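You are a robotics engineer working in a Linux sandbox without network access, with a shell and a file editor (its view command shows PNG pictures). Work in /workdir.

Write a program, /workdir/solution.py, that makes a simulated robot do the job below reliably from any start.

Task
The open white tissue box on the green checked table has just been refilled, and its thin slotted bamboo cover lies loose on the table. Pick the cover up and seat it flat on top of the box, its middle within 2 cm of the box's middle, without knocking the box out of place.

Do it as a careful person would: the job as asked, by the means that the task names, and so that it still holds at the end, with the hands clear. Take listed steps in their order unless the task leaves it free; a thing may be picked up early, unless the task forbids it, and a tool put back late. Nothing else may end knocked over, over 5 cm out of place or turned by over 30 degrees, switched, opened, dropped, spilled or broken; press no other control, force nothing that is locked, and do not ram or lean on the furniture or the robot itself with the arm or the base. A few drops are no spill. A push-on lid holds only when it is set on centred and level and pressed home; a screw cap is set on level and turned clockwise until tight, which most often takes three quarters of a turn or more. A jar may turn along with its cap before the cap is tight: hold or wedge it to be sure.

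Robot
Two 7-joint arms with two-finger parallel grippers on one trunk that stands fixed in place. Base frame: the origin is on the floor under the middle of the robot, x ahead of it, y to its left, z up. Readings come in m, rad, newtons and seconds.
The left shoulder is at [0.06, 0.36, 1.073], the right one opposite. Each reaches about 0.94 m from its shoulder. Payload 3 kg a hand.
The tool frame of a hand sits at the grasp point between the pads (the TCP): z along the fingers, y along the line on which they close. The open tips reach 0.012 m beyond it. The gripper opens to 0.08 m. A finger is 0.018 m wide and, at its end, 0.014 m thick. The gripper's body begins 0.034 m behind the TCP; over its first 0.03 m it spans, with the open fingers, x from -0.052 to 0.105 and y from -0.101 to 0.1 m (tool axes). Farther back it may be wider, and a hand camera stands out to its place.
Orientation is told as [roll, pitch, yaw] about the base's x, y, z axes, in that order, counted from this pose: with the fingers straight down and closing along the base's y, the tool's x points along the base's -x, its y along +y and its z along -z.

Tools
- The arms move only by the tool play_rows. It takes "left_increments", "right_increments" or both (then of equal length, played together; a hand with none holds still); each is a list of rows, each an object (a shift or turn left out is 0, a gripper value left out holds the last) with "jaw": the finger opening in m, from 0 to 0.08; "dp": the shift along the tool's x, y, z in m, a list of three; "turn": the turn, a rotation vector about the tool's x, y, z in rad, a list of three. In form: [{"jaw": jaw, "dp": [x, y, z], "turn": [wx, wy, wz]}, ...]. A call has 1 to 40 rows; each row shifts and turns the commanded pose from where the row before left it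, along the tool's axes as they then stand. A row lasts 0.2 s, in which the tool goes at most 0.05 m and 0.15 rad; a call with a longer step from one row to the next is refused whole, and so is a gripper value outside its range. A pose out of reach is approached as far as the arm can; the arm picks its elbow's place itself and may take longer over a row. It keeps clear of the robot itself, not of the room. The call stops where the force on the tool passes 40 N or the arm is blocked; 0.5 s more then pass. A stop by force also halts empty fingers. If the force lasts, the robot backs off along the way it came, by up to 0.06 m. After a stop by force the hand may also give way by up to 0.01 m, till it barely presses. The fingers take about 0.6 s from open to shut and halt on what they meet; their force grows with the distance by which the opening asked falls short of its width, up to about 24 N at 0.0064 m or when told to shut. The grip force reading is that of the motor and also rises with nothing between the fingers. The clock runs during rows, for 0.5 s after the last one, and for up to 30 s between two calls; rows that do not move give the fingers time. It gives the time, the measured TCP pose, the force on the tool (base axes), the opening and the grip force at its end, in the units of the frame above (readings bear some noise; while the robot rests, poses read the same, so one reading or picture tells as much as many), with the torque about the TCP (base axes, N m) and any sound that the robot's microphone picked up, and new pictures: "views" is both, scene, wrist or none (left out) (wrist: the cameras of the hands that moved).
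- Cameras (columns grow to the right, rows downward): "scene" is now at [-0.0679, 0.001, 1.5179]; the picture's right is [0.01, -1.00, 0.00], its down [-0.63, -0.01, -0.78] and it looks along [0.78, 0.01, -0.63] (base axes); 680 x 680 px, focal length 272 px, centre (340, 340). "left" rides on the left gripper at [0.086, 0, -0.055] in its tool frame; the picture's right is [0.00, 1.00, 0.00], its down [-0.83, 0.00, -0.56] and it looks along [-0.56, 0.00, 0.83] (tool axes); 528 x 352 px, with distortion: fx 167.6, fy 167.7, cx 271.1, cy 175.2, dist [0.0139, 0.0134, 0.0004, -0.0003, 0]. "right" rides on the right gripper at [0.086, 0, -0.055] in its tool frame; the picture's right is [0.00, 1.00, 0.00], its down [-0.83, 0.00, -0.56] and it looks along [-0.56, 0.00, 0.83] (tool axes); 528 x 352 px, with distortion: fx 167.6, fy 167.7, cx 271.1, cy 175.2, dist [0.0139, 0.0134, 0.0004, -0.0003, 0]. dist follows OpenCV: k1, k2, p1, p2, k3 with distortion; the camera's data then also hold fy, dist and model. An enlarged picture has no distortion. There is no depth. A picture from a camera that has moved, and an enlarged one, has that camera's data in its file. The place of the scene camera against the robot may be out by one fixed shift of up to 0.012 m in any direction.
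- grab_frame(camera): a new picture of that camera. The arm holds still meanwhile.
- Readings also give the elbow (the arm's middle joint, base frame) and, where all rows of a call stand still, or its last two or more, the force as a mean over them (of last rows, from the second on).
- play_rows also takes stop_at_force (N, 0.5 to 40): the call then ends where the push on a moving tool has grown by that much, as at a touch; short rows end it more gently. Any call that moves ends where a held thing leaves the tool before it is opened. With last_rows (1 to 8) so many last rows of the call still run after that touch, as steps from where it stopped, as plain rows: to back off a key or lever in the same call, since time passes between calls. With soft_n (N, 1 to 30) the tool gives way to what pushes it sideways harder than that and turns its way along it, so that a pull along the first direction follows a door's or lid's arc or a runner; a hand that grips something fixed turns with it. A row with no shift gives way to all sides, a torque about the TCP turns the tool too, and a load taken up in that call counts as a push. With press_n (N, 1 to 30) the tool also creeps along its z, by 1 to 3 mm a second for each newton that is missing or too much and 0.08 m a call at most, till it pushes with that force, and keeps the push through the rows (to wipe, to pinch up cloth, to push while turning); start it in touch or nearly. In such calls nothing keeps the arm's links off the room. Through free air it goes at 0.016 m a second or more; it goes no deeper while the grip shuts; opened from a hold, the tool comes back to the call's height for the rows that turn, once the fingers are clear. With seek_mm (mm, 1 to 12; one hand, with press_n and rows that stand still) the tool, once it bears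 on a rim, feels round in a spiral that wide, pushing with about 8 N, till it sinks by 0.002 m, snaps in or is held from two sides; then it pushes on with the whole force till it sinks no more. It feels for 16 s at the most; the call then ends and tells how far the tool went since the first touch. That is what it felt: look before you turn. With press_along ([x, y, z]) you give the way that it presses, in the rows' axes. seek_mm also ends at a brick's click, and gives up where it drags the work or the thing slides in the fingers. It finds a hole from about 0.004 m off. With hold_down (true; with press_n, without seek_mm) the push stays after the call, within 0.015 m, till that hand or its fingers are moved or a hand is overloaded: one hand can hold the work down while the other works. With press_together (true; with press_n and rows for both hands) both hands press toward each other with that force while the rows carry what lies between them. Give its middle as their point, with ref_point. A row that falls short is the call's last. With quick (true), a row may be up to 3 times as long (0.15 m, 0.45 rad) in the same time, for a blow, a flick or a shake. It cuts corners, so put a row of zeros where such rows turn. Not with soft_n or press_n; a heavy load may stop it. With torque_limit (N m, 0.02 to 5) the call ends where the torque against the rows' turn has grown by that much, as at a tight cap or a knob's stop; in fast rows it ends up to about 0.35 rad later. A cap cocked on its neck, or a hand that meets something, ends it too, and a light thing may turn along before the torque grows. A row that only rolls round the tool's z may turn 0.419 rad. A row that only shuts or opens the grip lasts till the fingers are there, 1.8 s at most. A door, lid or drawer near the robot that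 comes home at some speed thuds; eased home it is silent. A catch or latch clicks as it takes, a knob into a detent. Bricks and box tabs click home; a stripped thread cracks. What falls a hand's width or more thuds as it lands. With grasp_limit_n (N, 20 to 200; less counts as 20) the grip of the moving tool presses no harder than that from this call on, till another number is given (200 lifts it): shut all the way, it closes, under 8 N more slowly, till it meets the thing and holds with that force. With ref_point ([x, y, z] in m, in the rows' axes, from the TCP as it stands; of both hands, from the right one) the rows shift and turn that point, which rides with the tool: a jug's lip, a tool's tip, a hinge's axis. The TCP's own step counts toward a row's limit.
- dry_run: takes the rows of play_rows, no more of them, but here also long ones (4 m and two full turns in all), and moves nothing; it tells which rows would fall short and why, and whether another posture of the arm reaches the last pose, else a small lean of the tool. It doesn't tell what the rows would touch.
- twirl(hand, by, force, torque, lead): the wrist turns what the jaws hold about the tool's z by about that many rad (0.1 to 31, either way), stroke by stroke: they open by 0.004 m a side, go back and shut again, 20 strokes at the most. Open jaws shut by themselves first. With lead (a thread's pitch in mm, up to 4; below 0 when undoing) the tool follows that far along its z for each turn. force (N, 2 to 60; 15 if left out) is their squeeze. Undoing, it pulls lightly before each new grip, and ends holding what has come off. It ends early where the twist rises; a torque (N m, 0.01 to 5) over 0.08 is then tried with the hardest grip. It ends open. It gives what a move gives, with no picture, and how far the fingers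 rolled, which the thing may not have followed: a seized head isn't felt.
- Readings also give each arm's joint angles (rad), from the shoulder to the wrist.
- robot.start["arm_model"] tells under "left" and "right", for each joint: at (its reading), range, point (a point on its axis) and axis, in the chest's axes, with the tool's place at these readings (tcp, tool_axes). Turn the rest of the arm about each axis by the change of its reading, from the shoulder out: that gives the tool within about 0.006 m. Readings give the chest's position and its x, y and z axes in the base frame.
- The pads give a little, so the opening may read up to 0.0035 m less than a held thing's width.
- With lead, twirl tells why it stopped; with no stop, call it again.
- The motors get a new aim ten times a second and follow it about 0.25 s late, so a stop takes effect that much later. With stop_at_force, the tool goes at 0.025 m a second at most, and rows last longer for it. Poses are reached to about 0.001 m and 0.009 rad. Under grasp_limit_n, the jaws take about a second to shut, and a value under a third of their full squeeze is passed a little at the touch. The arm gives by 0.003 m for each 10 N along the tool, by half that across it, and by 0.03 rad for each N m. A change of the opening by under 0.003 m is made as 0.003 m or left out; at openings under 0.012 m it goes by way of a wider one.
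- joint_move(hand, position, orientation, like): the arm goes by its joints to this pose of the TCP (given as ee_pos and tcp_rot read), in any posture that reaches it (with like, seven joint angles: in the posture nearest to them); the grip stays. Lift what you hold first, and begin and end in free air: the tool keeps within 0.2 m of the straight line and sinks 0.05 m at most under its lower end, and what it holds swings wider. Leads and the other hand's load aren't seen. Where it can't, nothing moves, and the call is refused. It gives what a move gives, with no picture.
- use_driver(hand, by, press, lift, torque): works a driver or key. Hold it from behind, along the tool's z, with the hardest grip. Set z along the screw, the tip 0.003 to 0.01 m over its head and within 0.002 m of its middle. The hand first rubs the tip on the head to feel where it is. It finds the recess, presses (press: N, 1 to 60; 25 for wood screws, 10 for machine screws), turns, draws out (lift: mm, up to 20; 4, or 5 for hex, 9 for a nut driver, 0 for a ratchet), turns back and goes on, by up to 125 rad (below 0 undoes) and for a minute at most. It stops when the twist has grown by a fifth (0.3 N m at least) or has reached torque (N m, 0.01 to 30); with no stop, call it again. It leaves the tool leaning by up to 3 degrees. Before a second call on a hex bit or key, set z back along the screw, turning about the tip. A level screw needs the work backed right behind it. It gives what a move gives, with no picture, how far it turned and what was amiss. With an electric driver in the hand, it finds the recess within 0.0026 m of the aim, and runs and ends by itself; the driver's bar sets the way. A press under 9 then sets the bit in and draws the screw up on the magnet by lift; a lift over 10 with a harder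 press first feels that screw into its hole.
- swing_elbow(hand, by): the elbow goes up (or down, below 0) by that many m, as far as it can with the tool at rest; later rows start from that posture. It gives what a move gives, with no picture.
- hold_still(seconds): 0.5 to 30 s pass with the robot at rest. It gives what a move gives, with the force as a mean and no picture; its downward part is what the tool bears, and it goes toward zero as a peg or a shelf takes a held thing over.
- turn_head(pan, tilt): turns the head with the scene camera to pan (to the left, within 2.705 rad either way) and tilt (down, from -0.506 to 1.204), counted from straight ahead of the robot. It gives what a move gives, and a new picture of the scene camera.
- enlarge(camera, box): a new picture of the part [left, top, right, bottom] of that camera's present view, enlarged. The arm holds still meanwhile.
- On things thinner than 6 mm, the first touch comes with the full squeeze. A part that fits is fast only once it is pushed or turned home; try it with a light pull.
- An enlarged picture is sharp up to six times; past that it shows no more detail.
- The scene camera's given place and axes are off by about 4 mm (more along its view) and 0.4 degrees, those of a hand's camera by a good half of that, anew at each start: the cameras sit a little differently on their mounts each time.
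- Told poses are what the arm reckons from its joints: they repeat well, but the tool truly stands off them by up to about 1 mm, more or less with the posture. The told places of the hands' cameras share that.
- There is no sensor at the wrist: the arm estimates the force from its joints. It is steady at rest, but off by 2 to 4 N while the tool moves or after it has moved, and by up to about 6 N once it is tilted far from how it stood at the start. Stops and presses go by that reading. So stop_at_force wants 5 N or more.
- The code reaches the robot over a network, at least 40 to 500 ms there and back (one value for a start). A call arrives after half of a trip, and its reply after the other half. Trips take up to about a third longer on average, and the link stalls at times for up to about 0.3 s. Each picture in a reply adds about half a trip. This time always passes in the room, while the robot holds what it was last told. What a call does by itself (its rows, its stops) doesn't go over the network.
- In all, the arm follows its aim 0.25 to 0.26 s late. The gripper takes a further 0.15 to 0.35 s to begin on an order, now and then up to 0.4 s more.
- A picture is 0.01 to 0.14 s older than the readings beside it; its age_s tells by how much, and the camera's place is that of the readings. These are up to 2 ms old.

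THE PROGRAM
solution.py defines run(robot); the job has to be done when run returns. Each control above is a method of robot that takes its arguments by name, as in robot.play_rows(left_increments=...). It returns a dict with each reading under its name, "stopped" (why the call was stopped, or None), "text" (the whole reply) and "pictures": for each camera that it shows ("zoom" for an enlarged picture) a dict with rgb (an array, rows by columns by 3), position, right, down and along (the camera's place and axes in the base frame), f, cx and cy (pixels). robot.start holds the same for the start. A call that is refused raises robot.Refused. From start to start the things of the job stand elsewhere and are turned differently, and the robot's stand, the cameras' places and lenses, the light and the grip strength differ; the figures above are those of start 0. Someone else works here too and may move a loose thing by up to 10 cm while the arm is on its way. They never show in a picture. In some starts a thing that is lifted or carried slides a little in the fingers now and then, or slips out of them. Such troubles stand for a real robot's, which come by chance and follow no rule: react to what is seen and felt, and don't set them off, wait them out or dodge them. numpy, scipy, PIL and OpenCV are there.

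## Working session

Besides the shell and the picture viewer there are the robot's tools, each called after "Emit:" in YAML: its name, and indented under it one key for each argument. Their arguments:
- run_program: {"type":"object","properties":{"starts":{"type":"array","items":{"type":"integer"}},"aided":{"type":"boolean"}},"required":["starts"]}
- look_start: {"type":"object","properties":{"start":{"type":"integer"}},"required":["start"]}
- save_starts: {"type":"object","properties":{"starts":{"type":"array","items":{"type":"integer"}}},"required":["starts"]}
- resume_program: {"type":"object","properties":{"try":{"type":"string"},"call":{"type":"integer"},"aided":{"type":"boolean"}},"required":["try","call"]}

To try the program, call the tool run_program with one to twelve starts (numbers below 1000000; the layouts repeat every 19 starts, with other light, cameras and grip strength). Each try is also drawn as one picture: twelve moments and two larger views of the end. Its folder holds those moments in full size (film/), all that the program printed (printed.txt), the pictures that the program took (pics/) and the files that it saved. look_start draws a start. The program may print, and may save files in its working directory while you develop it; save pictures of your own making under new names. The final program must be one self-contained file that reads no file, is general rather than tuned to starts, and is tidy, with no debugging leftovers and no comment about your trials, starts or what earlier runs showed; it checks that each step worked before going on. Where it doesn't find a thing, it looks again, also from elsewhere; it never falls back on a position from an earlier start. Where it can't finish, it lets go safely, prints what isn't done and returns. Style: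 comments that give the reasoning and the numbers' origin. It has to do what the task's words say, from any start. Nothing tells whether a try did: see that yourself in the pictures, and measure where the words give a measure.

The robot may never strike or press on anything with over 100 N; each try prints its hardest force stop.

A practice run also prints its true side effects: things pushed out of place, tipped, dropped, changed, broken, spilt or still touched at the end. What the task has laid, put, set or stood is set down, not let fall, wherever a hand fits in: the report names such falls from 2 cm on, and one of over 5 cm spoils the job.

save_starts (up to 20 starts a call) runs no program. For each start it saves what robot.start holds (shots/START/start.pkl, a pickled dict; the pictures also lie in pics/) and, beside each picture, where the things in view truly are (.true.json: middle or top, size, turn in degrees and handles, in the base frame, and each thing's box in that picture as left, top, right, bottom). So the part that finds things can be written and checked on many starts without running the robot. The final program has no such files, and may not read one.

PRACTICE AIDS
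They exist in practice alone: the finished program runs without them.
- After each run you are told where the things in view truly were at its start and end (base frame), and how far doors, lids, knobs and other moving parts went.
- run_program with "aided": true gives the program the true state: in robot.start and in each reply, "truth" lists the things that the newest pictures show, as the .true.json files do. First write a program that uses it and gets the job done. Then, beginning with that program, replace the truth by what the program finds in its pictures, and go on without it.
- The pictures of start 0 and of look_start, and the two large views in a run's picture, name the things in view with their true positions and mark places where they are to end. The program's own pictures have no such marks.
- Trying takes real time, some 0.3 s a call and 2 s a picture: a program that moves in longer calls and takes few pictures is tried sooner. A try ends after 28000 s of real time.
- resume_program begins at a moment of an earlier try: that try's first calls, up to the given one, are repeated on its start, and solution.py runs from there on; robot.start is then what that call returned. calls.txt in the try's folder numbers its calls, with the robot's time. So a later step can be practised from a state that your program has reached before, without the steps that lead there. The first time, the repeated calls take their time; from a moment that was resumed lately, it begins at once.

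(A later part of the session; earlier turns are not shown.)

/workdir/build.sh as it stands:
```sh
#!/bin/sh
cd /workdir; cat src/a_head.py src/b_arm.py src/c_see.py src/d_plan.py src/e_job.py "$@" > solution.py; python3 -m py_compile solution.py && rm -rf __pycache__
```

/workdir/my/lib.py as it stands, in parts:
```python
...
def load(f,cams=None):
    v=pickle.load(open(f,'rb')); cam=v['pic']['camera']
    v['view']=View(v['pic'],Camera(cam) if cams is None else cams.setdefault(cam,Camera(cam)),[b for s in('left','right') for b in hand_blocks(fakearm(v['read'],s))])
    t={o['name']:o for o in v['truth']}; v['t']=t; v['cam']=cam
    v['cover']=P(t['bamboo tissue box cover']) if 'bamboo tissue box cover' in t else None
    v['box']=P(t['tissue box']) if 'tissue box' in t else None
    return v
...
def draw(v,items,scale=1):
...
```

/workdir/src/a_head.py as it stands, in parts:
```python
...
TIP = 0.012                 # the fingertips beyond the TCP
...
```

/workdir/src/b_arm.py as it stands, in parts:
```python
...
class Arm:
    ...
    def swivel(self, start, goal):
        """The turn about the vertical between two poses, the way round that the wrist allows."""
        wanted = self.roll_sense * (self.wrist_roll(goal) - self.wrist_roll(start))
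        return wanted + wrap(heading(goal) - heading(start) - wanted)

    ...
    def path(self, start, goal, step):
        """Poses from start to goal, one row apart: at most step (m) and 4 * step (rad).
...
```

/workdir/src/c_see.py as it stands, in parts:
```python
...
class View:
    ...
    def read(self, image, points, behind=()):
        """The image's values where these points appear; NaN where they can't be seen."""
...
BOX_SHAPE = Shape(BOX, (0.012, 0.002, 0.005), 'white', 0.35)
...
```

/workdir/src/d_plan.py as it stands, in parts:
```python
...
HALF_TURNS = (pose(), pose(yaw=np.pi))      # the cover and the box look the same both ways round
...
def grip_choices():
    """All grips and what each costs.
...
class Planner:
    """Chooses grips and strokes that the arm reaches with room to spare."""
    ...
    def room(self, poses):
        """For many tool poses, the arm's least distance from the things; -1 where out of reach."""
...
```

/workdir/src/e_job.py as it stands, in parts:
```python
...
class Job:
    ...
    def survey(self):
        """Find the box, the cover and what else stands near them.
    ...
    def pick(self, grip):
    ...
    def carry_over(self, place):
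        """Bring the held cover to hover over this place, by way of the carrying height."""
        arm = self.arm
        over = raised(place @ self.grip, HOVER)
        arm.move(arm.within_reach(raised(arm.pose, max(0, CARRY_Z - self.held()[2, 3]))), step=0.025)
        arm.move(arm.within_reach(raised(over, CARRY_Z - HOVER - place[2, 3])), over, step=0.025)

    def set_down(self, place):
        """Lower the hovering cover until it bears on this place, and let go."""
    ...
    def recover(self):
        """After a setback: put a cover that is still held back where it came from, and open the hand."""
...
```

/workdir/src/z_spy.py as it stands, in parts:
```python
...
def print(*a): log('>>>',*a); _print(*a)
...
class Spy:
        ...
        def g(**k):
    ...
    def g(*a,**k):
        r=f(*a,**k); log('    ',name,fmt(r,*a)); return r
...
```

Emit:
run_program:
  starts: [0,1,3,4,7,8,12,14,16,18,19,11]
  aided: true

```text
start 0: the program ran to its end; ended at 511 s after 217 calls; force stops 0; side effects: tissues1 cover was dropped, not set down; bamboo tissue box cover was let fall 8 cm into its place; picture: runs/013_start0/film.png
truly, at the start (base frame, m): bamboo tissue box cover middle [0.604, 0.25, 0.754], turned -45.0 degrees; tissue box middle [0.865, 0.031, 0.812], turned -50.0 degrees; leather handbag middle [0.518, 0.489, 0.837], turned 52.0 degrees
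truly, at the end (base frame, m): bamboo tissue box cover middle [0.837, 0.052, 0.879], turned -48.0 degrees; tissue box middle [0.865, 0.031, 0.812], turned -50.0 degrees; menu cover middle [0.766, 0.659, 0.774], turned to -0.0 degrees (shut 0.0, open 175.0); menu book middle [0.762, 0.657, 0.762], turned -60.0 degrees
truly, parts that move: wipe pack lid turns from 0 (shut) to 150 (open) degrees: -0 at the start, -0 to -0 on the way, -0 at the end; menu cover turns from 0 (shut) to 175 (open) degrees: -0 at the start, -0 to -0 on the way, -0 at the end
Starting again: a move of the left arm ended early (it fell short of its goal).
Starting again: a move of the left arm ended early (it fell short of its goal).
Starting again: a move of the left arm ended early (it fell short of its goal).
Starting again: a move of the left arm ended early (it fell short of its goal).
Starting again: a move of the left arm ended early (it fell short of its goal).
Starting again: a move of the left arm ended early (it fell short of its goal).
Starting again: a move of the left arm ended early (it fell short of its goal).
Starting again: a move of the left arm ended early (it fell short of its goal).
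Starting again: a move of the left arm ended early (it fell short of its goal).
Starting again: a move of the left arm ended early (it fell short of its goal).
Starting again: a move of the left arm ended early (it fell short of its goal).
Starting again: a move of the left arm ended early (it fell short of its goal).
Starting again: a move of the left arm ended early (it fell short of its goal).
Not done: the cover is not seated on the box.

start 1: the program ran to its end; ended at 84 s after 52 calls; force stops 0; side effects: tissues1 cover was dropped, not set down; bamboo tissue box cover was let fall 14 cm into its place; picture: runs/013_start1/film.png
truly, at the start (base frame, m): bamboo tissue box cover middle [0.701, 0.296, 0.754], turned -45.0 degrees; tissue box middle [0.877, 0.034, 0.812], turned 40.0 degrees; leather handbag middle [0.554, 0.454, 0.837], turned 52.0 degrees; menu cover middle [0.802, 0.624, 0.774], turned to -0.0 degrees (shut 0.0, open 175.0); menu book middle [0.798, 0.622, 0.762], turned -60.0 degrees
truly, at the end (base frame, m): bamboo tissue box cover middle [0.804, 0.15, 0.754], turned -141.0 degrees; tissue box middle [0.877, 0.033, 0.812], turned 40.0 degrees; leather handbag middle [0.554, 0.454, 0.837], turned 52.0 degrees
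truly, parts that move: menu cover turns from 0 (shut) to 175 (open) degrees: -0 at the start, -0 to -0 on the way, -0 at the end; wipe pack lid turns from 0 (shut) to 150 (open) degrees: -0 at the start, -0 to -0 on the way, -0 at the end
Starting again: the cover is no longer where it was.

start 3: the program ran to its end; ended at 60 s after 39 calls; force stops 0; side effects: tissues1 cover was dropped, not set down; bamboo tissue box cover was let fall 6 cm into its place; picture: runs/013_start3/film.png
truly, at the start (base frame, m): bamboo tissue box cover middle [0.633, 0.285, 0.754], turned -45.0 degrees; tissue box middle [0.846, 0.025, 0.812], turned -45.0 degrees; leather handbag middle [0.483, 0.524, 0.837], turned 52.0 degrees
truly, at the end (base frame, m): bamboo tissue box cover middle [0.796, 0.085, 0.879], turned -44.0 degrees; tissue box middle [0.846, 0.025, 0.812], turned -45.0 degrees; wipe pack lid middle [1.033, 0.197, 0.797], turned to -0.0 degrees (shut 0.0, open 150.0); wet wipe pack middle [1.033, 0.197, 0.772], turned 31.0 degrees
truly, parts that move: wipe pack lid turns from 0 (shut) to 150 (open) degrees: -0 at the start, -0 to -0 on the way, -0 at the end; menu cover turns from 0 (shut) to 175 (open) degrees: -0 at the start, -0 to -0 on the way, -0 at the end

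start 4: the program ran to its end; ended at 121 s after 72 calls; force stops 0; side effects: tissues1 cover was dropped, not set down; bamboo tissue box cover was let fall 18 cm into its place; picture: runs/013_start4/film.png
truly, at the start (base frame, m): bamboo tissue box cover middle [0.838, 0.226, 0.754], turned -45.0 degrees; tissue box middle [0.724, 0.122, 0.812], turned -36.0 degrees; leather handbag middle [0.518, 0.489, 0.837], turned 52.0 degrees; menu cover middle [0.766, 0.659, 0.774], turned to -0.0 degrees (shut 0.0, open 175.0); menu book middle [0.762, 0.657, 0.762], turned -60.0 degrees
truly, at the end (base frame, m): 
truly, parts that move: menu cover turns from 0 (shut) to 175 (open) degrees: -0 at the start, -0 to -0 on the way, -0 at the end; wipe pack lid turns from 0 (shut) to 150 (open) degrees: -0 at the start, -0 to -0 on the way, -0 at the end
Starting again: the cover is no longer where it was.
Starting again: a move of the left arm ended early (stopped in row 5 (left hand): the held thing left the tool; the commanded pose is now the measured one).

start 7: the program ran to its end; ended at 62 s after 39 calls; force stops 0; side effects: tissues1 cover was dropped, not set down; bamboo tissue box cover was let fall 20 cm into its place; picture: runs/013_start7/film.png
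truly, at the start (base frame, m): bamboo tissue box cover middle [0.846, 0.212, 0.754], turned -45.0 degrees; tissue box middle [0.747, 0.089, 0.812], turned 144.0 degrees; leather handbag middle [0.483, 0.525, 0.837], turned 52.0 degrees
truly, at the end (base frame, m): bamboo tissue box cover middle [0.859, 0.185, 0.754], turned -38.0 degrees; tissue box middle [0.746, 0.089, 0.812], turned 144.0 degrees
truly, parts that move: wipe pack lid turns from 0 (shut) to 150 (open) degrees: -0 at the start, -0 to -0 on the way, -0 at the end

start 8: the program ran to its end; ended at 77 s after 38 calls; force stops 0; side effects: tissues1 cover was dropped, not set down; bamboo tissue box cover was let fall 6 cm into its place; picture: runs/013_start8/film.png
truly, at the start (base frame, m): bamboo tissue box cover middle [0.691, 0.271, 0.754], turned -45.0 degrees; tissue box middle [0.801, 0.024, 0.812], turned -45.0 degrees; leather handbag middle [0.483, 0.525, 0.837], turned 52.0 degrees
truly, at the end (base frame, m): bamboo tissue box cover middle [0.785, 0.068, 0.879], turned -47.0 degrees; tissue box middle [0.801, 0.024, 0.812], turned -45.0 degrees; wipe pack lid middle [1.038, 0.097, 0.797], turned to -0.0 degrees (shut 0.0, open 150.0); wet wipe pack middle [1.037, 0.097, 0.772], turned 31.0 degrees
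truly, parts that move: wipe pack lid turns from 0 (shut) to 150 (open) degrees: -0 at the start, -0 to -0 on the way, -0 at the end

start 12: the program ran to its end; ended at 69 s after 38 calls; force stops 0; side effects: tissues1 cover was dropped, not set down; bamboo tissue box cover was let fall 12 cm into its place; picture: runs/013_start12/film.png
truly, at the start (base frame, m): bamboo tissue box cover middle [0.681, 0.162, 0.754], turned -45.0 degrees; tissue box middle [0.886, 0.066, 0.812], turned 51.0 degrees; leather handbag middle [0.554, 0.454, 0.837], turned 52.0 degrees
truly, at the end (base frame, m): bamboo tissue box cover middle [0.719, 0.132, 0.754], turned -45.0 degrees; tissue box middle [0.887, 0.065, 0.812], turned 52.0 degrees; leather handbag middle [0.554, 0.454, 0.837], turned 52.0 degrees
truly, parts that move: wipe pack lid turns from 0 (shut) to 150 (open) degrees: -0 at the start, -0 to -0 on the way, -0 at the end; menu cover turns from 0 (shut) to 175 (open) degrees: -0 at the start, -0 to -0 on the way, -0 at the end

start 14: the program ran to its end; ended at 84 s after 51 calls; force stops 0; side effects: tissues1 cover was dropped, not set down; bamboo tissue box cover was let fall 17 cm into its place; picture: runs/013_start14/film.png
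truly, at the start (base frame, m): bamboo tissue box cover middle [0.766, 0.291, 0.754], turned -45.0 degrees; tissue box middle [0.88, -0.007, 0.812], turned 5.0 degrees; leather handbag middle [0.483, 0.525, 0.837], turned 52.0 degrees
truly, at the end (base frame, m): bamboo tissue box cover middle [0.855, 0.135, 0.777], turned -9.0 degrees; tissue box middle [0.881, -0.009, 0.812], turned 4.0 degrees; wipe pack lid middle [1.035, 0.196, 0.797], turned to -0.0 degrees (shut 0.0, open 150.0); wet wipe pack middle [1.035, 0.196, 0.772], turned 31.0 degrees
truly, parts that move: wipe pack lid turns from 0 (shut) to 150 (open) degrees: -0 at the start, -0 to -0 on the way, -0 at the end; menu cover turns from 0 (shut) to 175 (open) degrees: -0 at the start, -0 to -0 on the way, -0 at the end
Starting again: the cover is no longer where it was.

start 16: the program ran to its end; ended at 61 s after 39 calls; force stops 0; side effects: tissues1 cover was dropped, not set down; bamboo tissue box cover was let fall 16 cm into its place; picture: runs/013_start16/film.png
truly, at the start (base frame, m): bamboo tissue box cover middle [0.697, 0.27, 0.754], turned -45.0 degrees; tissue box middle [0.878, 0.094, 0.812], turned 36.0 degrees; leather handbag middle [0.554, 0.454, 0.837], turned 52.0 degrees
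truly, at the end (base frame, m): bamboo tissue box cover middle [0.744, 0.163, 0.754], turned -136.0 degrees; tissue box middle [0.878, 0.093, 0.812], turned 37.0 degrees; leather handbag middle [0.554, 0.454, 0.837], turned 52.0 degrees
truly, parts that move: wipe pack lid turns from 0 (shut) to 150 (open) degrees: -0 at the start, -0 to -0 on the way, -0 at the end; menu cover turns from 0 (shut) to 175 (open) degrees: -0 at the start, -0 to -0 on the way, -0 at the end

start 18: the program ran to its end; ended at 88 s after 53 calls; force stops 0; side effects: tissues1 cover was dropped, not set down; bamboo tissue box cover was let fall 14 cm into its place; picture: runs/013_start18/film.png
truly, at the start (base frame, m): bamboo tissue box cover middle [0.714, 0.19, 0.754], turned -45.0 degrees; tissue box middle [0.868, -0.051, 0.812], turned -45.0 degrees; leather handbag middle [0.554, 0.454, 0.837], turned 52.0 degrees
truly, at the end (base frame, m): bamboo tissue box cover middle [0.717, 0.083, 0.754], turned -45.0 degrees; tissue box middle [0.868, -0.052, 0.812], turned -45.0 degrees; leather handbag middle [0.554, 0.454, 0.837], turned 52.0 degrees
truly, parts that move: wipe pack lid turns from 0 (shut) to 150 (open) degrees: -0 at the start, -0 to -0 on the way, -0 at the end
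Starting again: the cover is no longer where it was.

start 19: the program ran to its end; ended at 70 s after 38 calls; force stops 0; side effects: tissues1 cover was dropped, not set down; bamboo tissue box cover was let fall 8 cm into its place; picture: runs/013_start19/film.png
truly, at the start (base frame, m): bamboo tissue box cover middle [0.604, 0.25, 0.754], turned -45.0 degrees; tissue box middle [0.865, 0.031, 0.812], turned -50.0 degrees; leather handbag middle [0.518, 0.489, 0.837], turned 52.0 degrees
truly, at the end (base frame, m): bamboo tissue box cover middle [0.833, 0.053, 0.879], turned -51.0 degrees; tissue box middle [0.865, 0.031, 0.812], turned -50.0 degrees; wipe pack lid middle [1.063, 0.167, 0.797], turned to -0.0 degrees (shut 0.0, open 150.0); wet wipe pack middle [1.063, 0.168, 0.772], turned 31.0 degrees
truly, parts that move: wipe pack lid turns from 0 (shut) to 150 (open) degrees: -0 at the start, -0 to -0 on the way, -0 at the end

start 11: the program ran to its end; ended at 292 s after 158 calls; force stops 0; side effects: none; picture: runs/013_start11/film.png
truly, at the start (base frame, m): bamboo tissue box cover middle [0.894, 0.201, 0.754], turned -45.0 degrees; tissue box middle [0.839, -0.01, 0.812], turned -45.0 degrees; leather handbag middle [0.518, 0.489, 0.837], turned 52.0 degrees
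truly, at the end (base frame, m): bamboo tissue box cover middle [0.837, -0.011, 0.879], turned -45.0 degrees; tissue box middle [0.838, -0.01, 0.812], turned -44.0 degrees
truly, parts that move: wipe pack lid turns from 0 (shut) to 150 (open) degrees: -0 at the start, -0 to -0 on the way, -0 at the end; menu cover turns from 0 (shut) to 175 (open) degrees: -0 at the start, -0 to -0 on the way, -0 at the end
Starting again: a move of the left arm ended early (stopped in row 4 (left hand): the held thing left the tool; the commanded pose is now the measured one).
Starting again: a move of the left arm ended early (stopped in row 4 (left hand): the held thing left the tool; the commanded pose is now the measured one).
Starting again: a move of the left arm ended early (it fell short of its goal).
Starting again: a move of the left arm ended early (stopped in row 6 (left hand): the held thing left the tool; the commanded pose is now the measured one).
Starting again: a move of the left arm ended early (stopped in row 10 (left hand): the held thing left the tool; the commanded pose is now the measured one).
Done: the cover lies flat on the box, 2 mm off its middle.
```

```bash
cd /workdir; cut -c1-220 runs/013_start0/log.txt | head -50; echo ......; cut -c1-220 runs/013_start11/log.txt | grep -v "survey "; grep -h DROP runs/013*/log.txt
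```

```text
  v01 call 4 t=6.7 survey scene [('cover', [0.604, 0.25, 0.754], -45.0, 0), ('e box', [0.865, 0.031, 0.812], -50.0, 0)]
     find_things box [0.8529 0.0301 0.7500] yaw 127.8 tilt 0.0 0.86 cover [0.5970 0.2446 0.7500] yaw 134.8 tilt 0.0 1.00
  v02 call 6 t=12.7 survey left [('cover', [0.604, 0.25, 0.754], -45.0, 0), ('e box', [0.865, 0.031, 0.812], -50.0, 0)]
  v03 call 8 t=16.4 survey left [('cover', [0.604, 0.25, 0.754], -45.0, 0), ('e box', [0.865, 0.031, 0.812], -50.0, 0)]
     find_things box [0.8661 0.0314 0.7500] yaw 129.7 tilt 0.0 0.96 cover [0.6059 0.2494 0.7500] yaw 135.2 tilt 0.0 1.00
     transfer left cost 1.1 tip [-0.01  -0.038] lean 15 off [0. 0.]
     transfer right none
     set_jaws 0.0615 -> 0.062
  v04 call 11 t=24.9 check_cover left [('cover', [0.604, 0.25, 0.754], -45.0, 0), ('e box', [0.865, 0.031, 0.812], -50.0, 0)]
     track [0.6036 0.2510 0.7500] yaw -44.8 tilt 0.0 1.00
  v05 call 13 t=28.0 check_cover left [('cover', [0.604, 0.25, 0.754], -45.0, 0), ('e box', [0.865, 0.031, 0.812], -50.0, 0)]
     track [0.6048 0.2500 0.7500] yaw -44.8 tilt 0.0 1.00
   stop: stopped in row 9 (left hand): the force on the tool changed by as much as was asked; the commanded pose now lies on the row's line, as far along as th
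     feel 6 N, ended [-0.2 -0.   3.7] from goal
  v06 call 16 t=33.1 check_cover left [('cover', [0.604, 0.25, 0.754], -45.0, 0), ('e box', [0.865, 0.031, 0.812], -50.0, 0)]
     track [0.6048 0.2506 0.7500] yaw -44.7 tilt 0.0 1.00
     set_jaws 0.0000 -> 0.049
  v07 call 20 t=39.5 check_grip left [('cover', [0.605, 0.25, 0.774], -45.0, 0), ('e box', [0.865, 0.031, 0.812], -50.0, 0)]
     track [0.6047 0.2504 0.7697] yaw -44.7 tilt 0.1 0.99
DROP at 0.04165531295208174 [0.8331 0.0572 0.9552] yaw -49.8 tilt 0.5 in box frame [0.041 0.009 0.205] 0.5841559782415561
     set_jaws 0.0560 -> 0.056
  v08 call 26 t=54.4 _drop scene [('cover', [0.837, 0.052, 0.879], -48.0, 0), ('e box', [0.865, 0.031, 0.812], -50.0, 0)]
  v09 call 28 t=58.7 _drop left [('cover', [0.837, 0.052, 0.879], -48.0, 0), ('e box', [0.865, 0.031, 0.812], -50.0, 0)]
  v10 call 30 t=61.6 _drop left [('cover', [0.837, 0.052, 0.879], -48.0, 0), ('e box', [0.865, 0.031, 0.812], -50.0, 0)]
  v11 call 32 t=65.6 _drop left [('cover', [0.837, 0.052, 0.879], -48.0, 0), ('e box', [0.865, 0.031, 0.812], -50.0, 0)]
  v12 call 34 t=68.5 _drop left [('cover', [0.837, 0.052, 0.879], -48.0, 0), ('e box', [0.865, 0.031, 0.812], -50.0, 0)]
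  v13 call 36 t=71.9 _drop left [('cover', [0.837, 0.052, 0.879], -48.0, 0), ('e box', [0.865, 0.031, 0.812], -50.0, 0)]
>>> Starting again: a move of the left arm ended early (it fell short of its goal).
  v14 call 41 t=82.8 survey scene [('cover', [0.837, 0.052, 0.879], -48.0, 0), ('e box', [0.865, 0.031, 0.812], -50.0, 0)]
     find_things box [0.8471 0.0255 0.7500] yaw 137.4 tilt 0.0 0.73 cover [0.8265 0.0480 0.8750] yaw 133.5 tilt 0.0 0.96
  v15 call 43 t=88.5 survey left [('cover', [0.837, 0.052, 0.879], -48.0, 0), ('e box', [0.865, 0.031, 0.812], -50.0, 0)]
  v16 call 45 t=91.4 survey left [('cover', [0.837, 0.052, 0.879], -48.0, 0), ('e box', [0.865, 0.031, 0.812], -50.0, 0)]
     find_things box [0.7854 0.0617 0.7500] yaw 134.9 tilt 0.0 0.46 cover [0.8381 0.0528 0.8750] yaw 131.9 tilt 0.0 1.00
  v17 call 47 t=97.3 survey left [('cover', [0.837, 0.052, 0.879], -48.0, 0), ('e box', [0.865, 0.031, 0.812], -50.0, 0)]
  v18 call 49 t=100.4 survey left [('cover', [0.837, 0.052, 0.879], -48.0, 0), ('e box', [0.865, 0.031, 0.812], -50.0, 0)]
     find_things box [0.8063 0.0845 0.7500] yaw 138.0 tilt 0.0 0.47 cover [0.8380 0.0528 0.8750] yaw 131.9 tilt 0.0 0.99
  v19 call 51 t=108.0 survey left [('cover', [0.837, 0.052, 0.879], -48.0, 0), ('e box', [0.865, 0.031, 0.812], -50.0, 0)]
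>>> Starting again: a move of the left arm ended early (it fell short of its goal).
  v20 call 56 t=119.4 survey scene [('cover', [0.837, 0.052, 0.879], -48.0, 0), ('e box', [0.865, 0.031, 0.812], -50.0, 0)]
     find_things box [0.8540 0.0291 0.7500] yaw 129.2 tilt 0.0 0.88 cover [0.8270 0.0475 0.8750] yaw 133.5 tilt 0.0 0.95
  v21 call 58 t=125.2 survey left [('cover', [0.837, 0.052, 0.879], -48.0, 0), ('e box', [0.865, 0.031, 0.812], -50.0, 0)]
  v22 call 60 t=128.1 survey left [('cover', [0.837, 0.052, 0.879], -48.0, 0), ('e box', [0.865, 0.031, 0.812], -50.0, 0)]
     find_things box [0.7864 0.0627 0.7500] yaw 135.0 tilt 0.0 0.42 cover [0.8378 0.0531 0.8750] yaw 131.8 tilt 0.0 1.00
  v23 call 62 t=133.9 survey left [('cover', [0.837, 0.052, 0.879], -48.0, 0), ('e box', [0.865, 0.031, 0.812], -50.0, 0)]
  v24 call 64 t=137.0 survey left [('cover', [0.837, 0.052, 0.879], -48.0, 0), ('e box', [0.865, 0.031, 0.812], -50.0, 0)]
     find_things box [0.8070 0.0843 0.7500] yaw 137.8 tilt 0.0 0.48 cover [0.8379 0.0530 0.8750] yaw 131.8 tilt 0.0 0.99
  v25 call 66 t=144.4 survey left [('cover', [0.837, 0.052, 0.879], -48.0, 0), ('e box', [0.865, 0.031, 0.812], -50.0, 0)]
>>> Starting again: a move of the left arm ended early (it fell short of its goal).
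  v26 call 71 t=155.7 survey scene [('cover', [0.837, 0.052, 0.879], -48.0, 0), ('e box', [0.865, 0.031, 0.812], -50.0, 0)]
     find_things box [0.8484 0.0251 0.7500] yaw 138.0 tilt 0.0 0.75 cover [0.8271 0.0474 0.8750] yaw 133.4 tilt 0.0 0.96
......
     find_things box [0.8372 -0.0117 0.7500] yaw 134.5 tilt 0.0 0.88 cover [0.8934 0.1979 0.7500] yaw 134.4 tilt 0.0 0.99
     find_things box [0.8397 -0.0120 0.7500] yaw 135.2 tilt 0.0 1.00 cover [0.8945 0.1982 0.7500] yaw 135.0 tilt 0.0 1.00
     transfer left cost 2.8 tip [-0.075  0.   ] lean 5 off [0. 0.]
     transfer right none
     set_jaws 0.0615 -> 0.062
  v04 call 11 t=24.3 check_cover left [('cover', [0.894, 0.201, 0.754], -45.0, 0), ('e box', [0.839, -0.01, 0.812], -45.0, 0)]
     track [0.8967 0.2014 0.7500] yaw -44.8 tilt 0.0 0.99
  v05 call 13 t=26.8 check_cover left [('cover', [0.894, 0.201, 0.754], -45.0, 0), ('e box', [0.839, -0.01, 0.812], -45.0, 0)]
     track [0.8960 0.2008 0.7500] yaw -44.7 tilt 0.0 1.00
   stop: stopped in row 9 (left hand): the force on the tool changed by as much as was asked; the commanded pose now lies on the row's line, as far along as th
     feel 6 N, ended [-0.1 -0.3  3.2] from goal
  v06 call 16 t=31.2 check_cover left [('cover', [0.894, 0.201, 0.754], -45.0, 0), ('e box', [0.839, -0.01, 0.812], -45.0, 0)]
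     track [0.8956 0.2009 0.7500] yaw -44.8 tilt 0.0 0.98
     set_jaws 0.0000 -> 0.0494
  v07 call 20 t=36.7 check_grip left [('cover', [0.895, 0.2, 0.774], -45.0, 0), ('e box', [0.839, -0.01, 0.812], -45.0, 0)]
     track [0.8970 0.1995 0.7695] yaw -44.8 tilt 0.2 0.99
   stop: stopped in row 4 (left hand): the held thing left the tool; the commanded pose is now the measured one
>>> Starting again: a move of the left arm ended early (stopped in row 4 (left hand): the held thing left the tool; the commanded pose is now the measured one).
     find_things box [0.8373 -0.0118 0.7500] yaw 134.5 tilt 0.0 0.89 cover [0.8908 0.2037 0.7500] yaw 134.7 tilt 0.0 1.00
     find_things box [0.8386 -0.0118 0.7500] yaw 135.0 tilt 0.0 1.00 cover [0.8905 0.2048 0.7500] yaw 135.9 tilt 0.0 1.00
     transfer left cost 2.9 tip [ 0.075 -0.   ] lean -5 off [0. 0.]
     transfer right none
     set_jaws 0.0615 -> 0.0611
  v11 call 32 t=63.2 check_cover left [('cover', [0.89, 0.207, 0.754], -44.0, 0), ('e box', [0.839, -0.01, 0.812], -45.0, 0)]
     track [0.8894 0.2078 0.7500] yaw 136.0 tilt 0.0 0.98
  v12 call 34 t=65.9 check_cover left [('cover', [0.89, 0.207, 0.754], -44.0, 0), ('e box', [0.839, -0.01, 0.812], -45.0, 0)]
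     track [0.8896 0.2080 0.7500] yaw 136.1 tilt 0.0 1.00
     feel 6 N, ended [ 0.3 -0.2  3.4] from goal
  v13 call 37 t=70.6 check_cover left [('cover', [0.89, 0.207, 0.754], -44.0, 0), ('e box', [0.839, -0.01, 0.812], -45.0, 0)]
     track [0.8898 0.2081 0.7500] yaw 136.0 tilt 0.0 0.99
     set_jaws 0.0000 -> 0.0495
  v14 call 41 t=76.0 check_grip left [('cover', [0.89, 0.208, 0.771], -44.0, 0), ('e box', [0.839, -0.01, 0.812], -45.0, 0)]
     track [0.8893 0.2087 0.7672] yaw 135.9 tilt 0.4 0.99
   stop: stopped in row 4 (left hand): the held thing left the tool; the commanded pose is now the measured one
>>> Starting again: a move of the left arm ended early (stopped in row 4 (left hand): the held thing left the tool; the commanded pose is now the measured one).
     find_things box [0.8372 -0.0119 0.7500] yaw 134.5 tilt 0.0 0.89 cover [0.8910 0.2086 0.7500] yaw 138.4 tilt 0.0 1.00
     find_things box [0.8385 -0.0115 0.7500] yaw 135.0 tilt 0.0 1.00 cover [0.8897 0.2094 0.7500] yaw 138.4 tilt 0.0 1.00
     transfer left cost 2.9 tip [-0.03   0.038] lean 20 off [0. 0.]
     transfer right none
     set_jaws 0.0615 -> 0.0612
  v18 call 53 t=101.7 check_cover left [('cover', [0.889, 0.211, 0.754], -41.0, 0), ('e box', [0.839, -0.01, 0.812], -45.0, 0)]
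     track [0.8898 0.2092 0.7500] yaw -41.5 tilt 0.0 1.00
  v19 call 55 t=104.2 check_cover left [('cover', [0.889, 0.211, 0.754], -41.0, 0), ('e box', [0.839, -0.01, 0.812], -45.0, 0)]
     track [0.8895 0.2097 0.7500] yaw -41.4 tilt 0.0 1.00
   stop: stopped in row 10 (left hand): the force on the tool changed by as much as was asked; the commanded pose now lies on the row's line, as far along as t
     feel 6 N, ended [ 0.6 -0.1  3.3] from goal
  v20 call 58 t=109.0 check_cover left [('cover', [0.889, 0.211, 0.754], -41.0, 0), ('e box', [0.839, -0.01, 0.812], -45.0, 0)]
     track [0.8893 0.2094 0.7500] yaw -41.4 tilt 0.0 0.97
     set_jaws 0.0000 -> 0.049
  v21 call 62 t=114.6 check_grip left [('cover', [0.889, 0.211, 0.774], -41.0, 0), ('e box', [0.839, -0.01, 0.812], -45.0, 0)]
     track [0.8894 0.2094 0.7696] yaw -41.1 tilt 0.1 0.99
DROP at 0.14567337300846103 [0.8725 0.1314 0.9544] yaw -42.3 tilt 0.1 in box frame [ 0.078 -0.125  0.204] 2.686428045579749
     set_jaws 0.0560 -> 0.0559
  v22 call 68 t=126.5 _drop scene [('cover', [0.879, 0.152, 0.754], -38.0, 0), ('e box', [0.838, -0.01, 0.812], -44.0, 0)]
  v23 call 70 t=130.6 _drop left [('cover', [0.879, 0.152, 0.754], -38.0, 0), ('e box', [0.838, -0.01, 0.812], -44.0, 0)]
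  v24 call 72 t=133.2 _drop left [('cover', [0.879, 0.152, 0.754], -38.0, 0), ('e box', [0.838, -0.01, 0.812], -44.0, 0)]
  v25 call 74 t=136.3 _drop left [('cover', [0.879, 0.152, 0.754], -38.0, 0), ('e box', [0.838, -0.01, 0.812], -44.0, 0)]
  v26 call 76 t=138.8 _drop left [('cover', [0.879, 0.152, 0.754], -38.0, 0), ('e box', [0.838, -0.01, 0.812], -44.0, 0)]
  v27 call 78 t=142.1 _drop left [('cover', [0.879, 0.152, 0.754], -38.0, 0), ('e box', [0.838, -0.01, 0.812], -44.0, 0)]
>>> Starting again: a move of the left arm ended early (it fell short of its goal).
     find_things box [0.8366 -0.0124 0.7500] yaw 135.0 tilt 0.0 0.89 cover [0.8782 0.1493 0.7500] yaw 140.7 tilt 0.0 0.98
     find_things box [0.8383 -0.0123 0.7500] yaw 135.4 tilt 0.0 1.00 cover [0.8791 0.1502 0.7500] yaw 141.4 tilt 0.0 1.00
     transfer left cost 3.6 tip [0.075 0.   ] lean -0 off [0. 0.]
     transfer right none
     set_jaws 0.0615 -> 0.0619
  v31 call 90 t=171.1 check_cover left [('cover', [0.879, 0.152, 0.754], -38.0, 0), ('e box', [0.838, -0.01, 0.812], -44.0, 0)]
     track [0.8772 0.1526 0.7500] yaw 141.7 tilt 0.0 1.00
  v32 call 92 t=173.6 check_cover left [('cover', [0.879, 0.152, 0.754], -38.0, 0), ('e box', [0.838, -0.01, 0.812], -44.0, 0)]
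     track [0.8776 0.1531 0.7500] yaw 141.8 tilt 0.0 0.99
   stop: stopped in row 10 (left hand): the force on the tool changed by as much as was asked; the commanded pose now lies on the row's line, as far along as t
     feel 6 N, ended [ 0.6 -0.2  3.4] from goal
  v33 call 95 t=178.3 check_cover left [('cover', [0.879, 0.152, 0.754], -38.0, 0), ('e box', [0.838, -0.01, 0.812], -44.0, 0)]
     track [0.8779 0.1528 0.7500] yaw 141.9 tilt 0.0 0.99
     set_jaws 0.0000 -> 0.0495
  v34 call 99 t=183.8 check_grip left [('cover', [0.878, 0.153, 0.773], -38.0, 0), ('e box', [0.838, -0.01, 0.812], -44.0, 0)]
     track [0.8775 0.1539 0.7695] yaw 142.0 tilt 0.4 1.00
   stop: stopped in row 6 (left hand): the held thing left the tool; the commanded pose is now the measured one
>>> Starting again: a move of the left arm ended early (stopped in row 6 (left hand): the held thing left the tool; the commanded pose is now the measured one).
     find_things box [0.8365 -0.0124 0.7500] yaw 135.0 tilt 0.0 0.89 cover [0.8668 0.1618 0.7500] yaw 145.2 tilt 0.0 0.97
     find_things box [0.8380 -0.0121 0.7500] yaw 135.4 tilt 0.0 1.00 cover [0.8673 0.1638 0.7500] yaw 146.4 tilt 0.0 1.00
     transfer left cost 3.0 tip [-0.075  0.   ] lean 5 off [0. 0.]
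     transfer right none
     set_jaws 0.0615 -> 0.0614
  v38 call 112 t=212.4 check_cover left [('cover', [0.867, 0.165, 0.754], -33.0, 0), ('e box', [0.838, -0.01, 0.812], -44.0, 0)]
     track [0.8692 0.1667 0.7500] yaw -33.0 tilt 0.0 1.00
  v39 call 114 t=214.9 check_cover left [('cover', [0.867, 0.165, 0.754], -33.0, 0), ('e box', [0.838, -0.01, 0.812], -44.0, 0)]
     track [0.8696 0.1652 0.7500] yaw -33.3 tilt 0.0 0.99
   stop: stopped in row 9 (left hand): the force on the tool changed by as much as was asked; the commanded pose now lies on the row's line, as far along as th
     feel 6 N, ended [ 0.4 -0.1  3.4] from goal
  v40 call 117 t=219.5 check_cover left [('cover', [0.867, 0.165, 0.754], -33.0, 0), ('e box', [0.838, -0.01, 0.812], -44.0, 0)]
     track [0.8696 0.1652 0.7500] yaw -33.1 tilt 0.0 0.99
     set_jaws 0.0000 -> 0.0494
  v41 call 121 t=224.9 check_grip left [('cover', [0.869, 0.165, 0.774], -33.0, 0), ('e box', [0.838, -0.01, 0.812], -44.0, 0)]
     track [0.8711 0.1641 0.7698] yaw -33.3 tilt 0.1 0.99
   stop: stopped in row 10 (left hand): the held thing left the tool; the commanded pose is now the measured one
>>> Starting again: a move of the left arm ended early (stopped in row 10 (left hand): the held thing left the tool; the commanded pose is now the measured one).
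     find_things box [0.8365 -0.0124 0.7500] yaw 135.0 tilt 0.0 0.88 cover [0.8840 0.1476 0.7500] yaw 141.3 tilt 0.0 0.99
     find_things box [0.8379 -0.0124 0.7500] yaw 135.4 tilt 0.0 1.00 cover [0.8850 0.1481 0.7500] yaw 141.9 tilt 0.0 1.00
     transfer left cost 4.2 tip [-0.03   0.038] lean 20 off [0. 0.]
     transfer right none
     set_jaws 0.0615 -> 0.0617
  v45 call 133 t=249.7 check_cover left [('cover', [0.885, 0.15, 0.754], -38.0, 0), ('e box', [0.838, -0.01, 0.812], -44.0, 0)]
     track [0.8856 0.1483 0.7500] yaw -38.0 tilt 0.0 1.00
  v46 call 135 t=252.2 check_cover left [('cover', [0.885, 0.15, 0.754], -38.0, 0), ('e box', [0.838, -0.01, 0.812], -44.0, 0)]
     track [0.8853 0.1487 0.7500] yaw -38.0 tilt 0.0 0.99
     feel 6 N, ended [ 0.1 -0.   3.3] from goal
  v47 call 138 t=256.9 check_cover left [('cover', [0.885, 0.15, 0.754], -38.0, 0), ('e box', [0.838, -0.01, 0.812], -44.0, 0)]
     track [0.8850 0.1485 0.7500] yaw -38.0 tilt 0.0 0.97
     set_jaws 0.0000 -> 0.049
  v48 call 142 t=262.3 check_grip left [('cover', [0.884, 0.149, 0.772], -38.0, 0), ('e box', [0.838, -0.01, 0.812], -44.0, 0)]
     track [0.8843 0.1478 0.7678] yaw -37.8 tilt 0.1 0.99
  v49 call 145 t=268.6 check_grip left [('cover', [0.838, -0.011, 0.906], -44.0, 4), ('e box', [0.838, -0.01, 0.812], -44.0, 0)]
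     track [0.8394 -0.0122 0.9017] yaw -44.2 tilt 4.0 0.94
  v50 call 146 t=268.6 check_box scene [('cover', [0.839, -0.011, 0.906], -44.0, 4), ('e box', [0.838, -0.01, 0.812], -44.0, 0)]
     check_box False [0.8384 -0.0124 0.7500] yaw 135.5 tilt 0.0
   stop: stopped in row 10 (left hand): the force on the tool changed by as much as was asked; the commanded pose now lies on the row's line, as far along as t
     feel 5 N, ended [0.4 0.4 9.4] from goal
     set_jaws 0.0595 -> 0.06
     find_things box [0.8364 -0.0126 0.7500] yaw 134.9 tilt 0.0 0.98 cover [0.8386 -0.0147 0.8750] yaw 135.3 tilt 0.0 0.99
     find_things box [0.8383 -0.0119 0.7500] yaw 136.3 tilt 0.0 1.00 cover [0.8378 -0.0139 0.8750] yaw 135.0 tilt 0.0 1.00
>>> Done: the cover lies flat on the box, 2 mm off its middle.
DROP at 0.04165531295208174 [0.8331 0.0572 0.9552] yaw -49.8 tilt 0.5 in box frame [0.041 0.009 0.205] 0.5841559782415561
DROP at 0.11816576658768924 [0.8014 0.1223 0.9550] yaw -103.1 tilt 0.2 in box frame [-0.001  0.119  0.205] 37.18194037035927
DROP at 0.14567337300846103 [0.8725 0.1314 0.9544] yaw -42.3 tilt 0.1 in box frame [ 0.078 -0.125  0.204] 2.686428045579749
DROP at 0.10269159516030033 [0.7962 0.1176 0.9554] yaw 178.6 tilt 0.7 in box frame [-0.014  0.101  0.205] 52.38432134927326
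DROP at 0.1569871552495987 [0.8419 0.1434 0.9550] yaw -23.6 tilt 0.1 in box frame [-0.025  0.155  0.205] 28.044265378970042
DROP at 0.09265305345691777 [0.8168 0.1637 0.9547] yaw -105.1 tilt 0.2 in box frame [-0.006  0.093  0.205] 38.651034509850604
DROP at 0.15289869732841604 [0.7749 0.0756 0.9544] yaw -45.1 tilt 0.2 in box frame [ 0.151 -0.025  0.204] 0.5014618756887065
DROP at 0.04093772685190085 [0.8289 0.0580 0.9543] yaw -49.7 tilt 0.2 in box frame [0.042 0.008 0.204] 1.0432446054467142
DROP at 0.08000071152266357 [0.7921 0.0896 0.9549] yaw -45.1 tilt 0.1 in box frame [ 0.079 -0.007  0.205] 0.3441750478072216
DROP at 0.08479207920499746 [0.7811 0.1825 0.9550] yaw 139.0 tilt 0.3 in box frame [-0.01  -0.084  0.205] 4.735470018601295
DROP at 0.1280744577893212 [0.8282 0.1879 0.9548] yaw -43.3 tilt 0.3 in box frame [-0.006 -0.126  0.205] 7.2064388769154855
DROP at 0.050816471703049385 [0.7813 0.0726 0.9545] yaw -45.1 tilt 0.2 in box frame [ 0.048 -0.019  0.205] 0.05643561819402857
```

```bash
cd /workdir; grep -h "_drop scene" runs/013_start4/log.txt runs/013_start14/log.txt | cut -c1-200; grep "_drop" runs/013_start4/log.txt | cut -c1-200; cat > /tmp/d.py <<'E'
import sys; sys.path.insert(0,'my')
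exec(open('my/lib.py').read())
ims=[]
def drops(s): return [f for f in sorted(glob.glob(f'runs/013_start{s}/v*.pkl')) if pickle.load(open(f,'rb'))['who']=='_drop']
for s in (4,14,0):
    row=[]
    for f in drops(s)[1:4]:
        v=load(f); row.append(draw(v,[(BOX_SHAPE,v['box'],(0,0,255))] if v['box'] is not None else []))
    ims.append(np.hstack(row))
cv2.imwrite('/tmp/o.png',np.vstack(ims))
E
python3 /tmp/d.py
```

```text
  v20 call 60 t=106.3 _drop scene []
  v13 call 39 t=67.0 _drop scene [('cover', [0.855, 0.135, 0.777], -9.0, 12), ('e box', [0.881, -0.009, 0.812], 4.0, 0)]
  v20 call 60 t=106.3 _drop scene []
  v21 call 62 t=109.1 _drop left []
  v22 call 64 t=111.1 _drop left []
  v23 call 66 t=114.1 _drop left []
  v24 call 68 t=116.2 _drop left []
  v25 call 70 t=119.2 _drop left []
  v26 call 72 t=121.2 _drop left []
```

View /tmp/o.png

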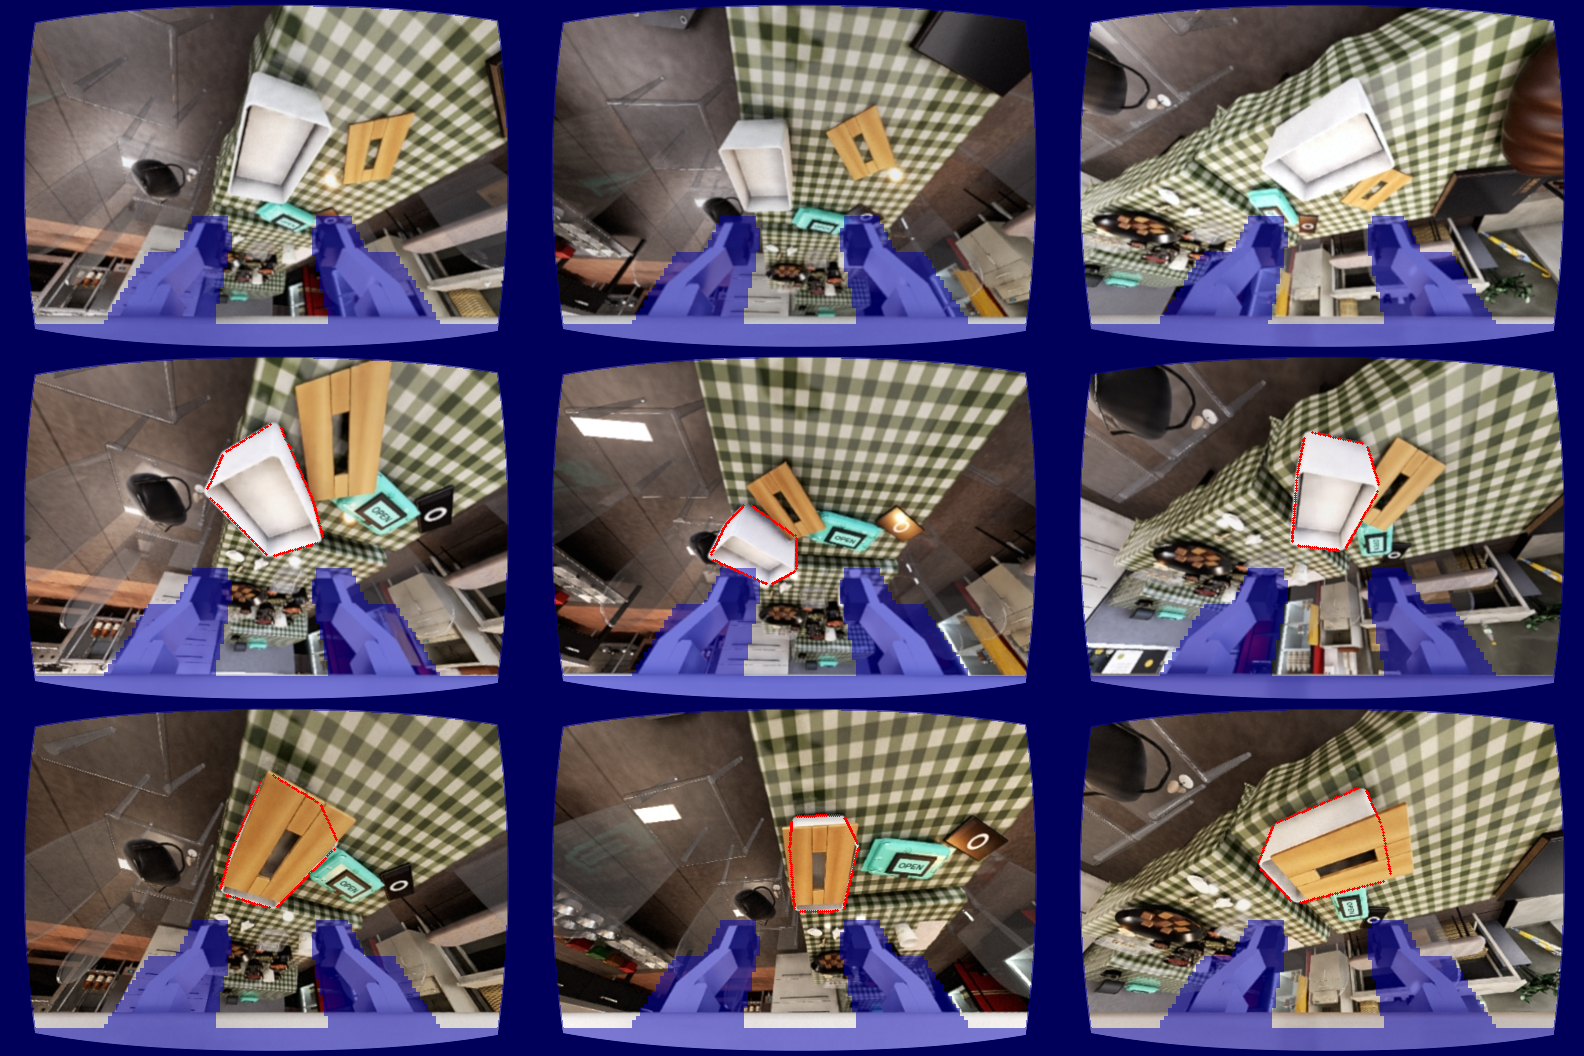

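```bash
cd /workdir; cat > src/z_grip.py <<'E'


# development only: lift and put back, by turns with a middle grip and an end grip
def run(robot):
    job=Job(Spy(robot)); G,C=grip_choices(); end=np.abs((G[:,:3,3]+TIP*G[:,:3,2])[:,0])>0.05
    for k in range(6):
        try:
            job.recover(); job.survey(); arm=job.arm; pl=Planner(arm,job.box,job.clutter); best=(np.inf,)
            for h in HALF_TURNS:
                picks=job.cover@h@G; cost=np.where((pl.room(picks)>0.01)&(end==(k%2==0)),C+0.1*abs(arm.swivel(arm.pose,picks)),np.inf); i=np.argmin(cost)
                if cost[i]<best[0]: best=(cost[i],job.cover@h,G[i])
            if len(best)==1: print('none'); continue
            job.cover=best[1]; g=best[2]; what=f"tip {(g[:3,3]+TIP*g[:3,2])[:2]} lean {np.degrees(np.arcsin(-g[2,0])):.0f}"
            job.pick(g); job.carry_over(job.cover); job.set_down(job.cover); print(what,'HELD')
        except Setback as e: print(what,'SLIP' if 'left the tool' in str(e) else e, str(e)[36:60])
E
./build.sh src/z_spy.py src/z_grip.py
```

```text
(no output)
```

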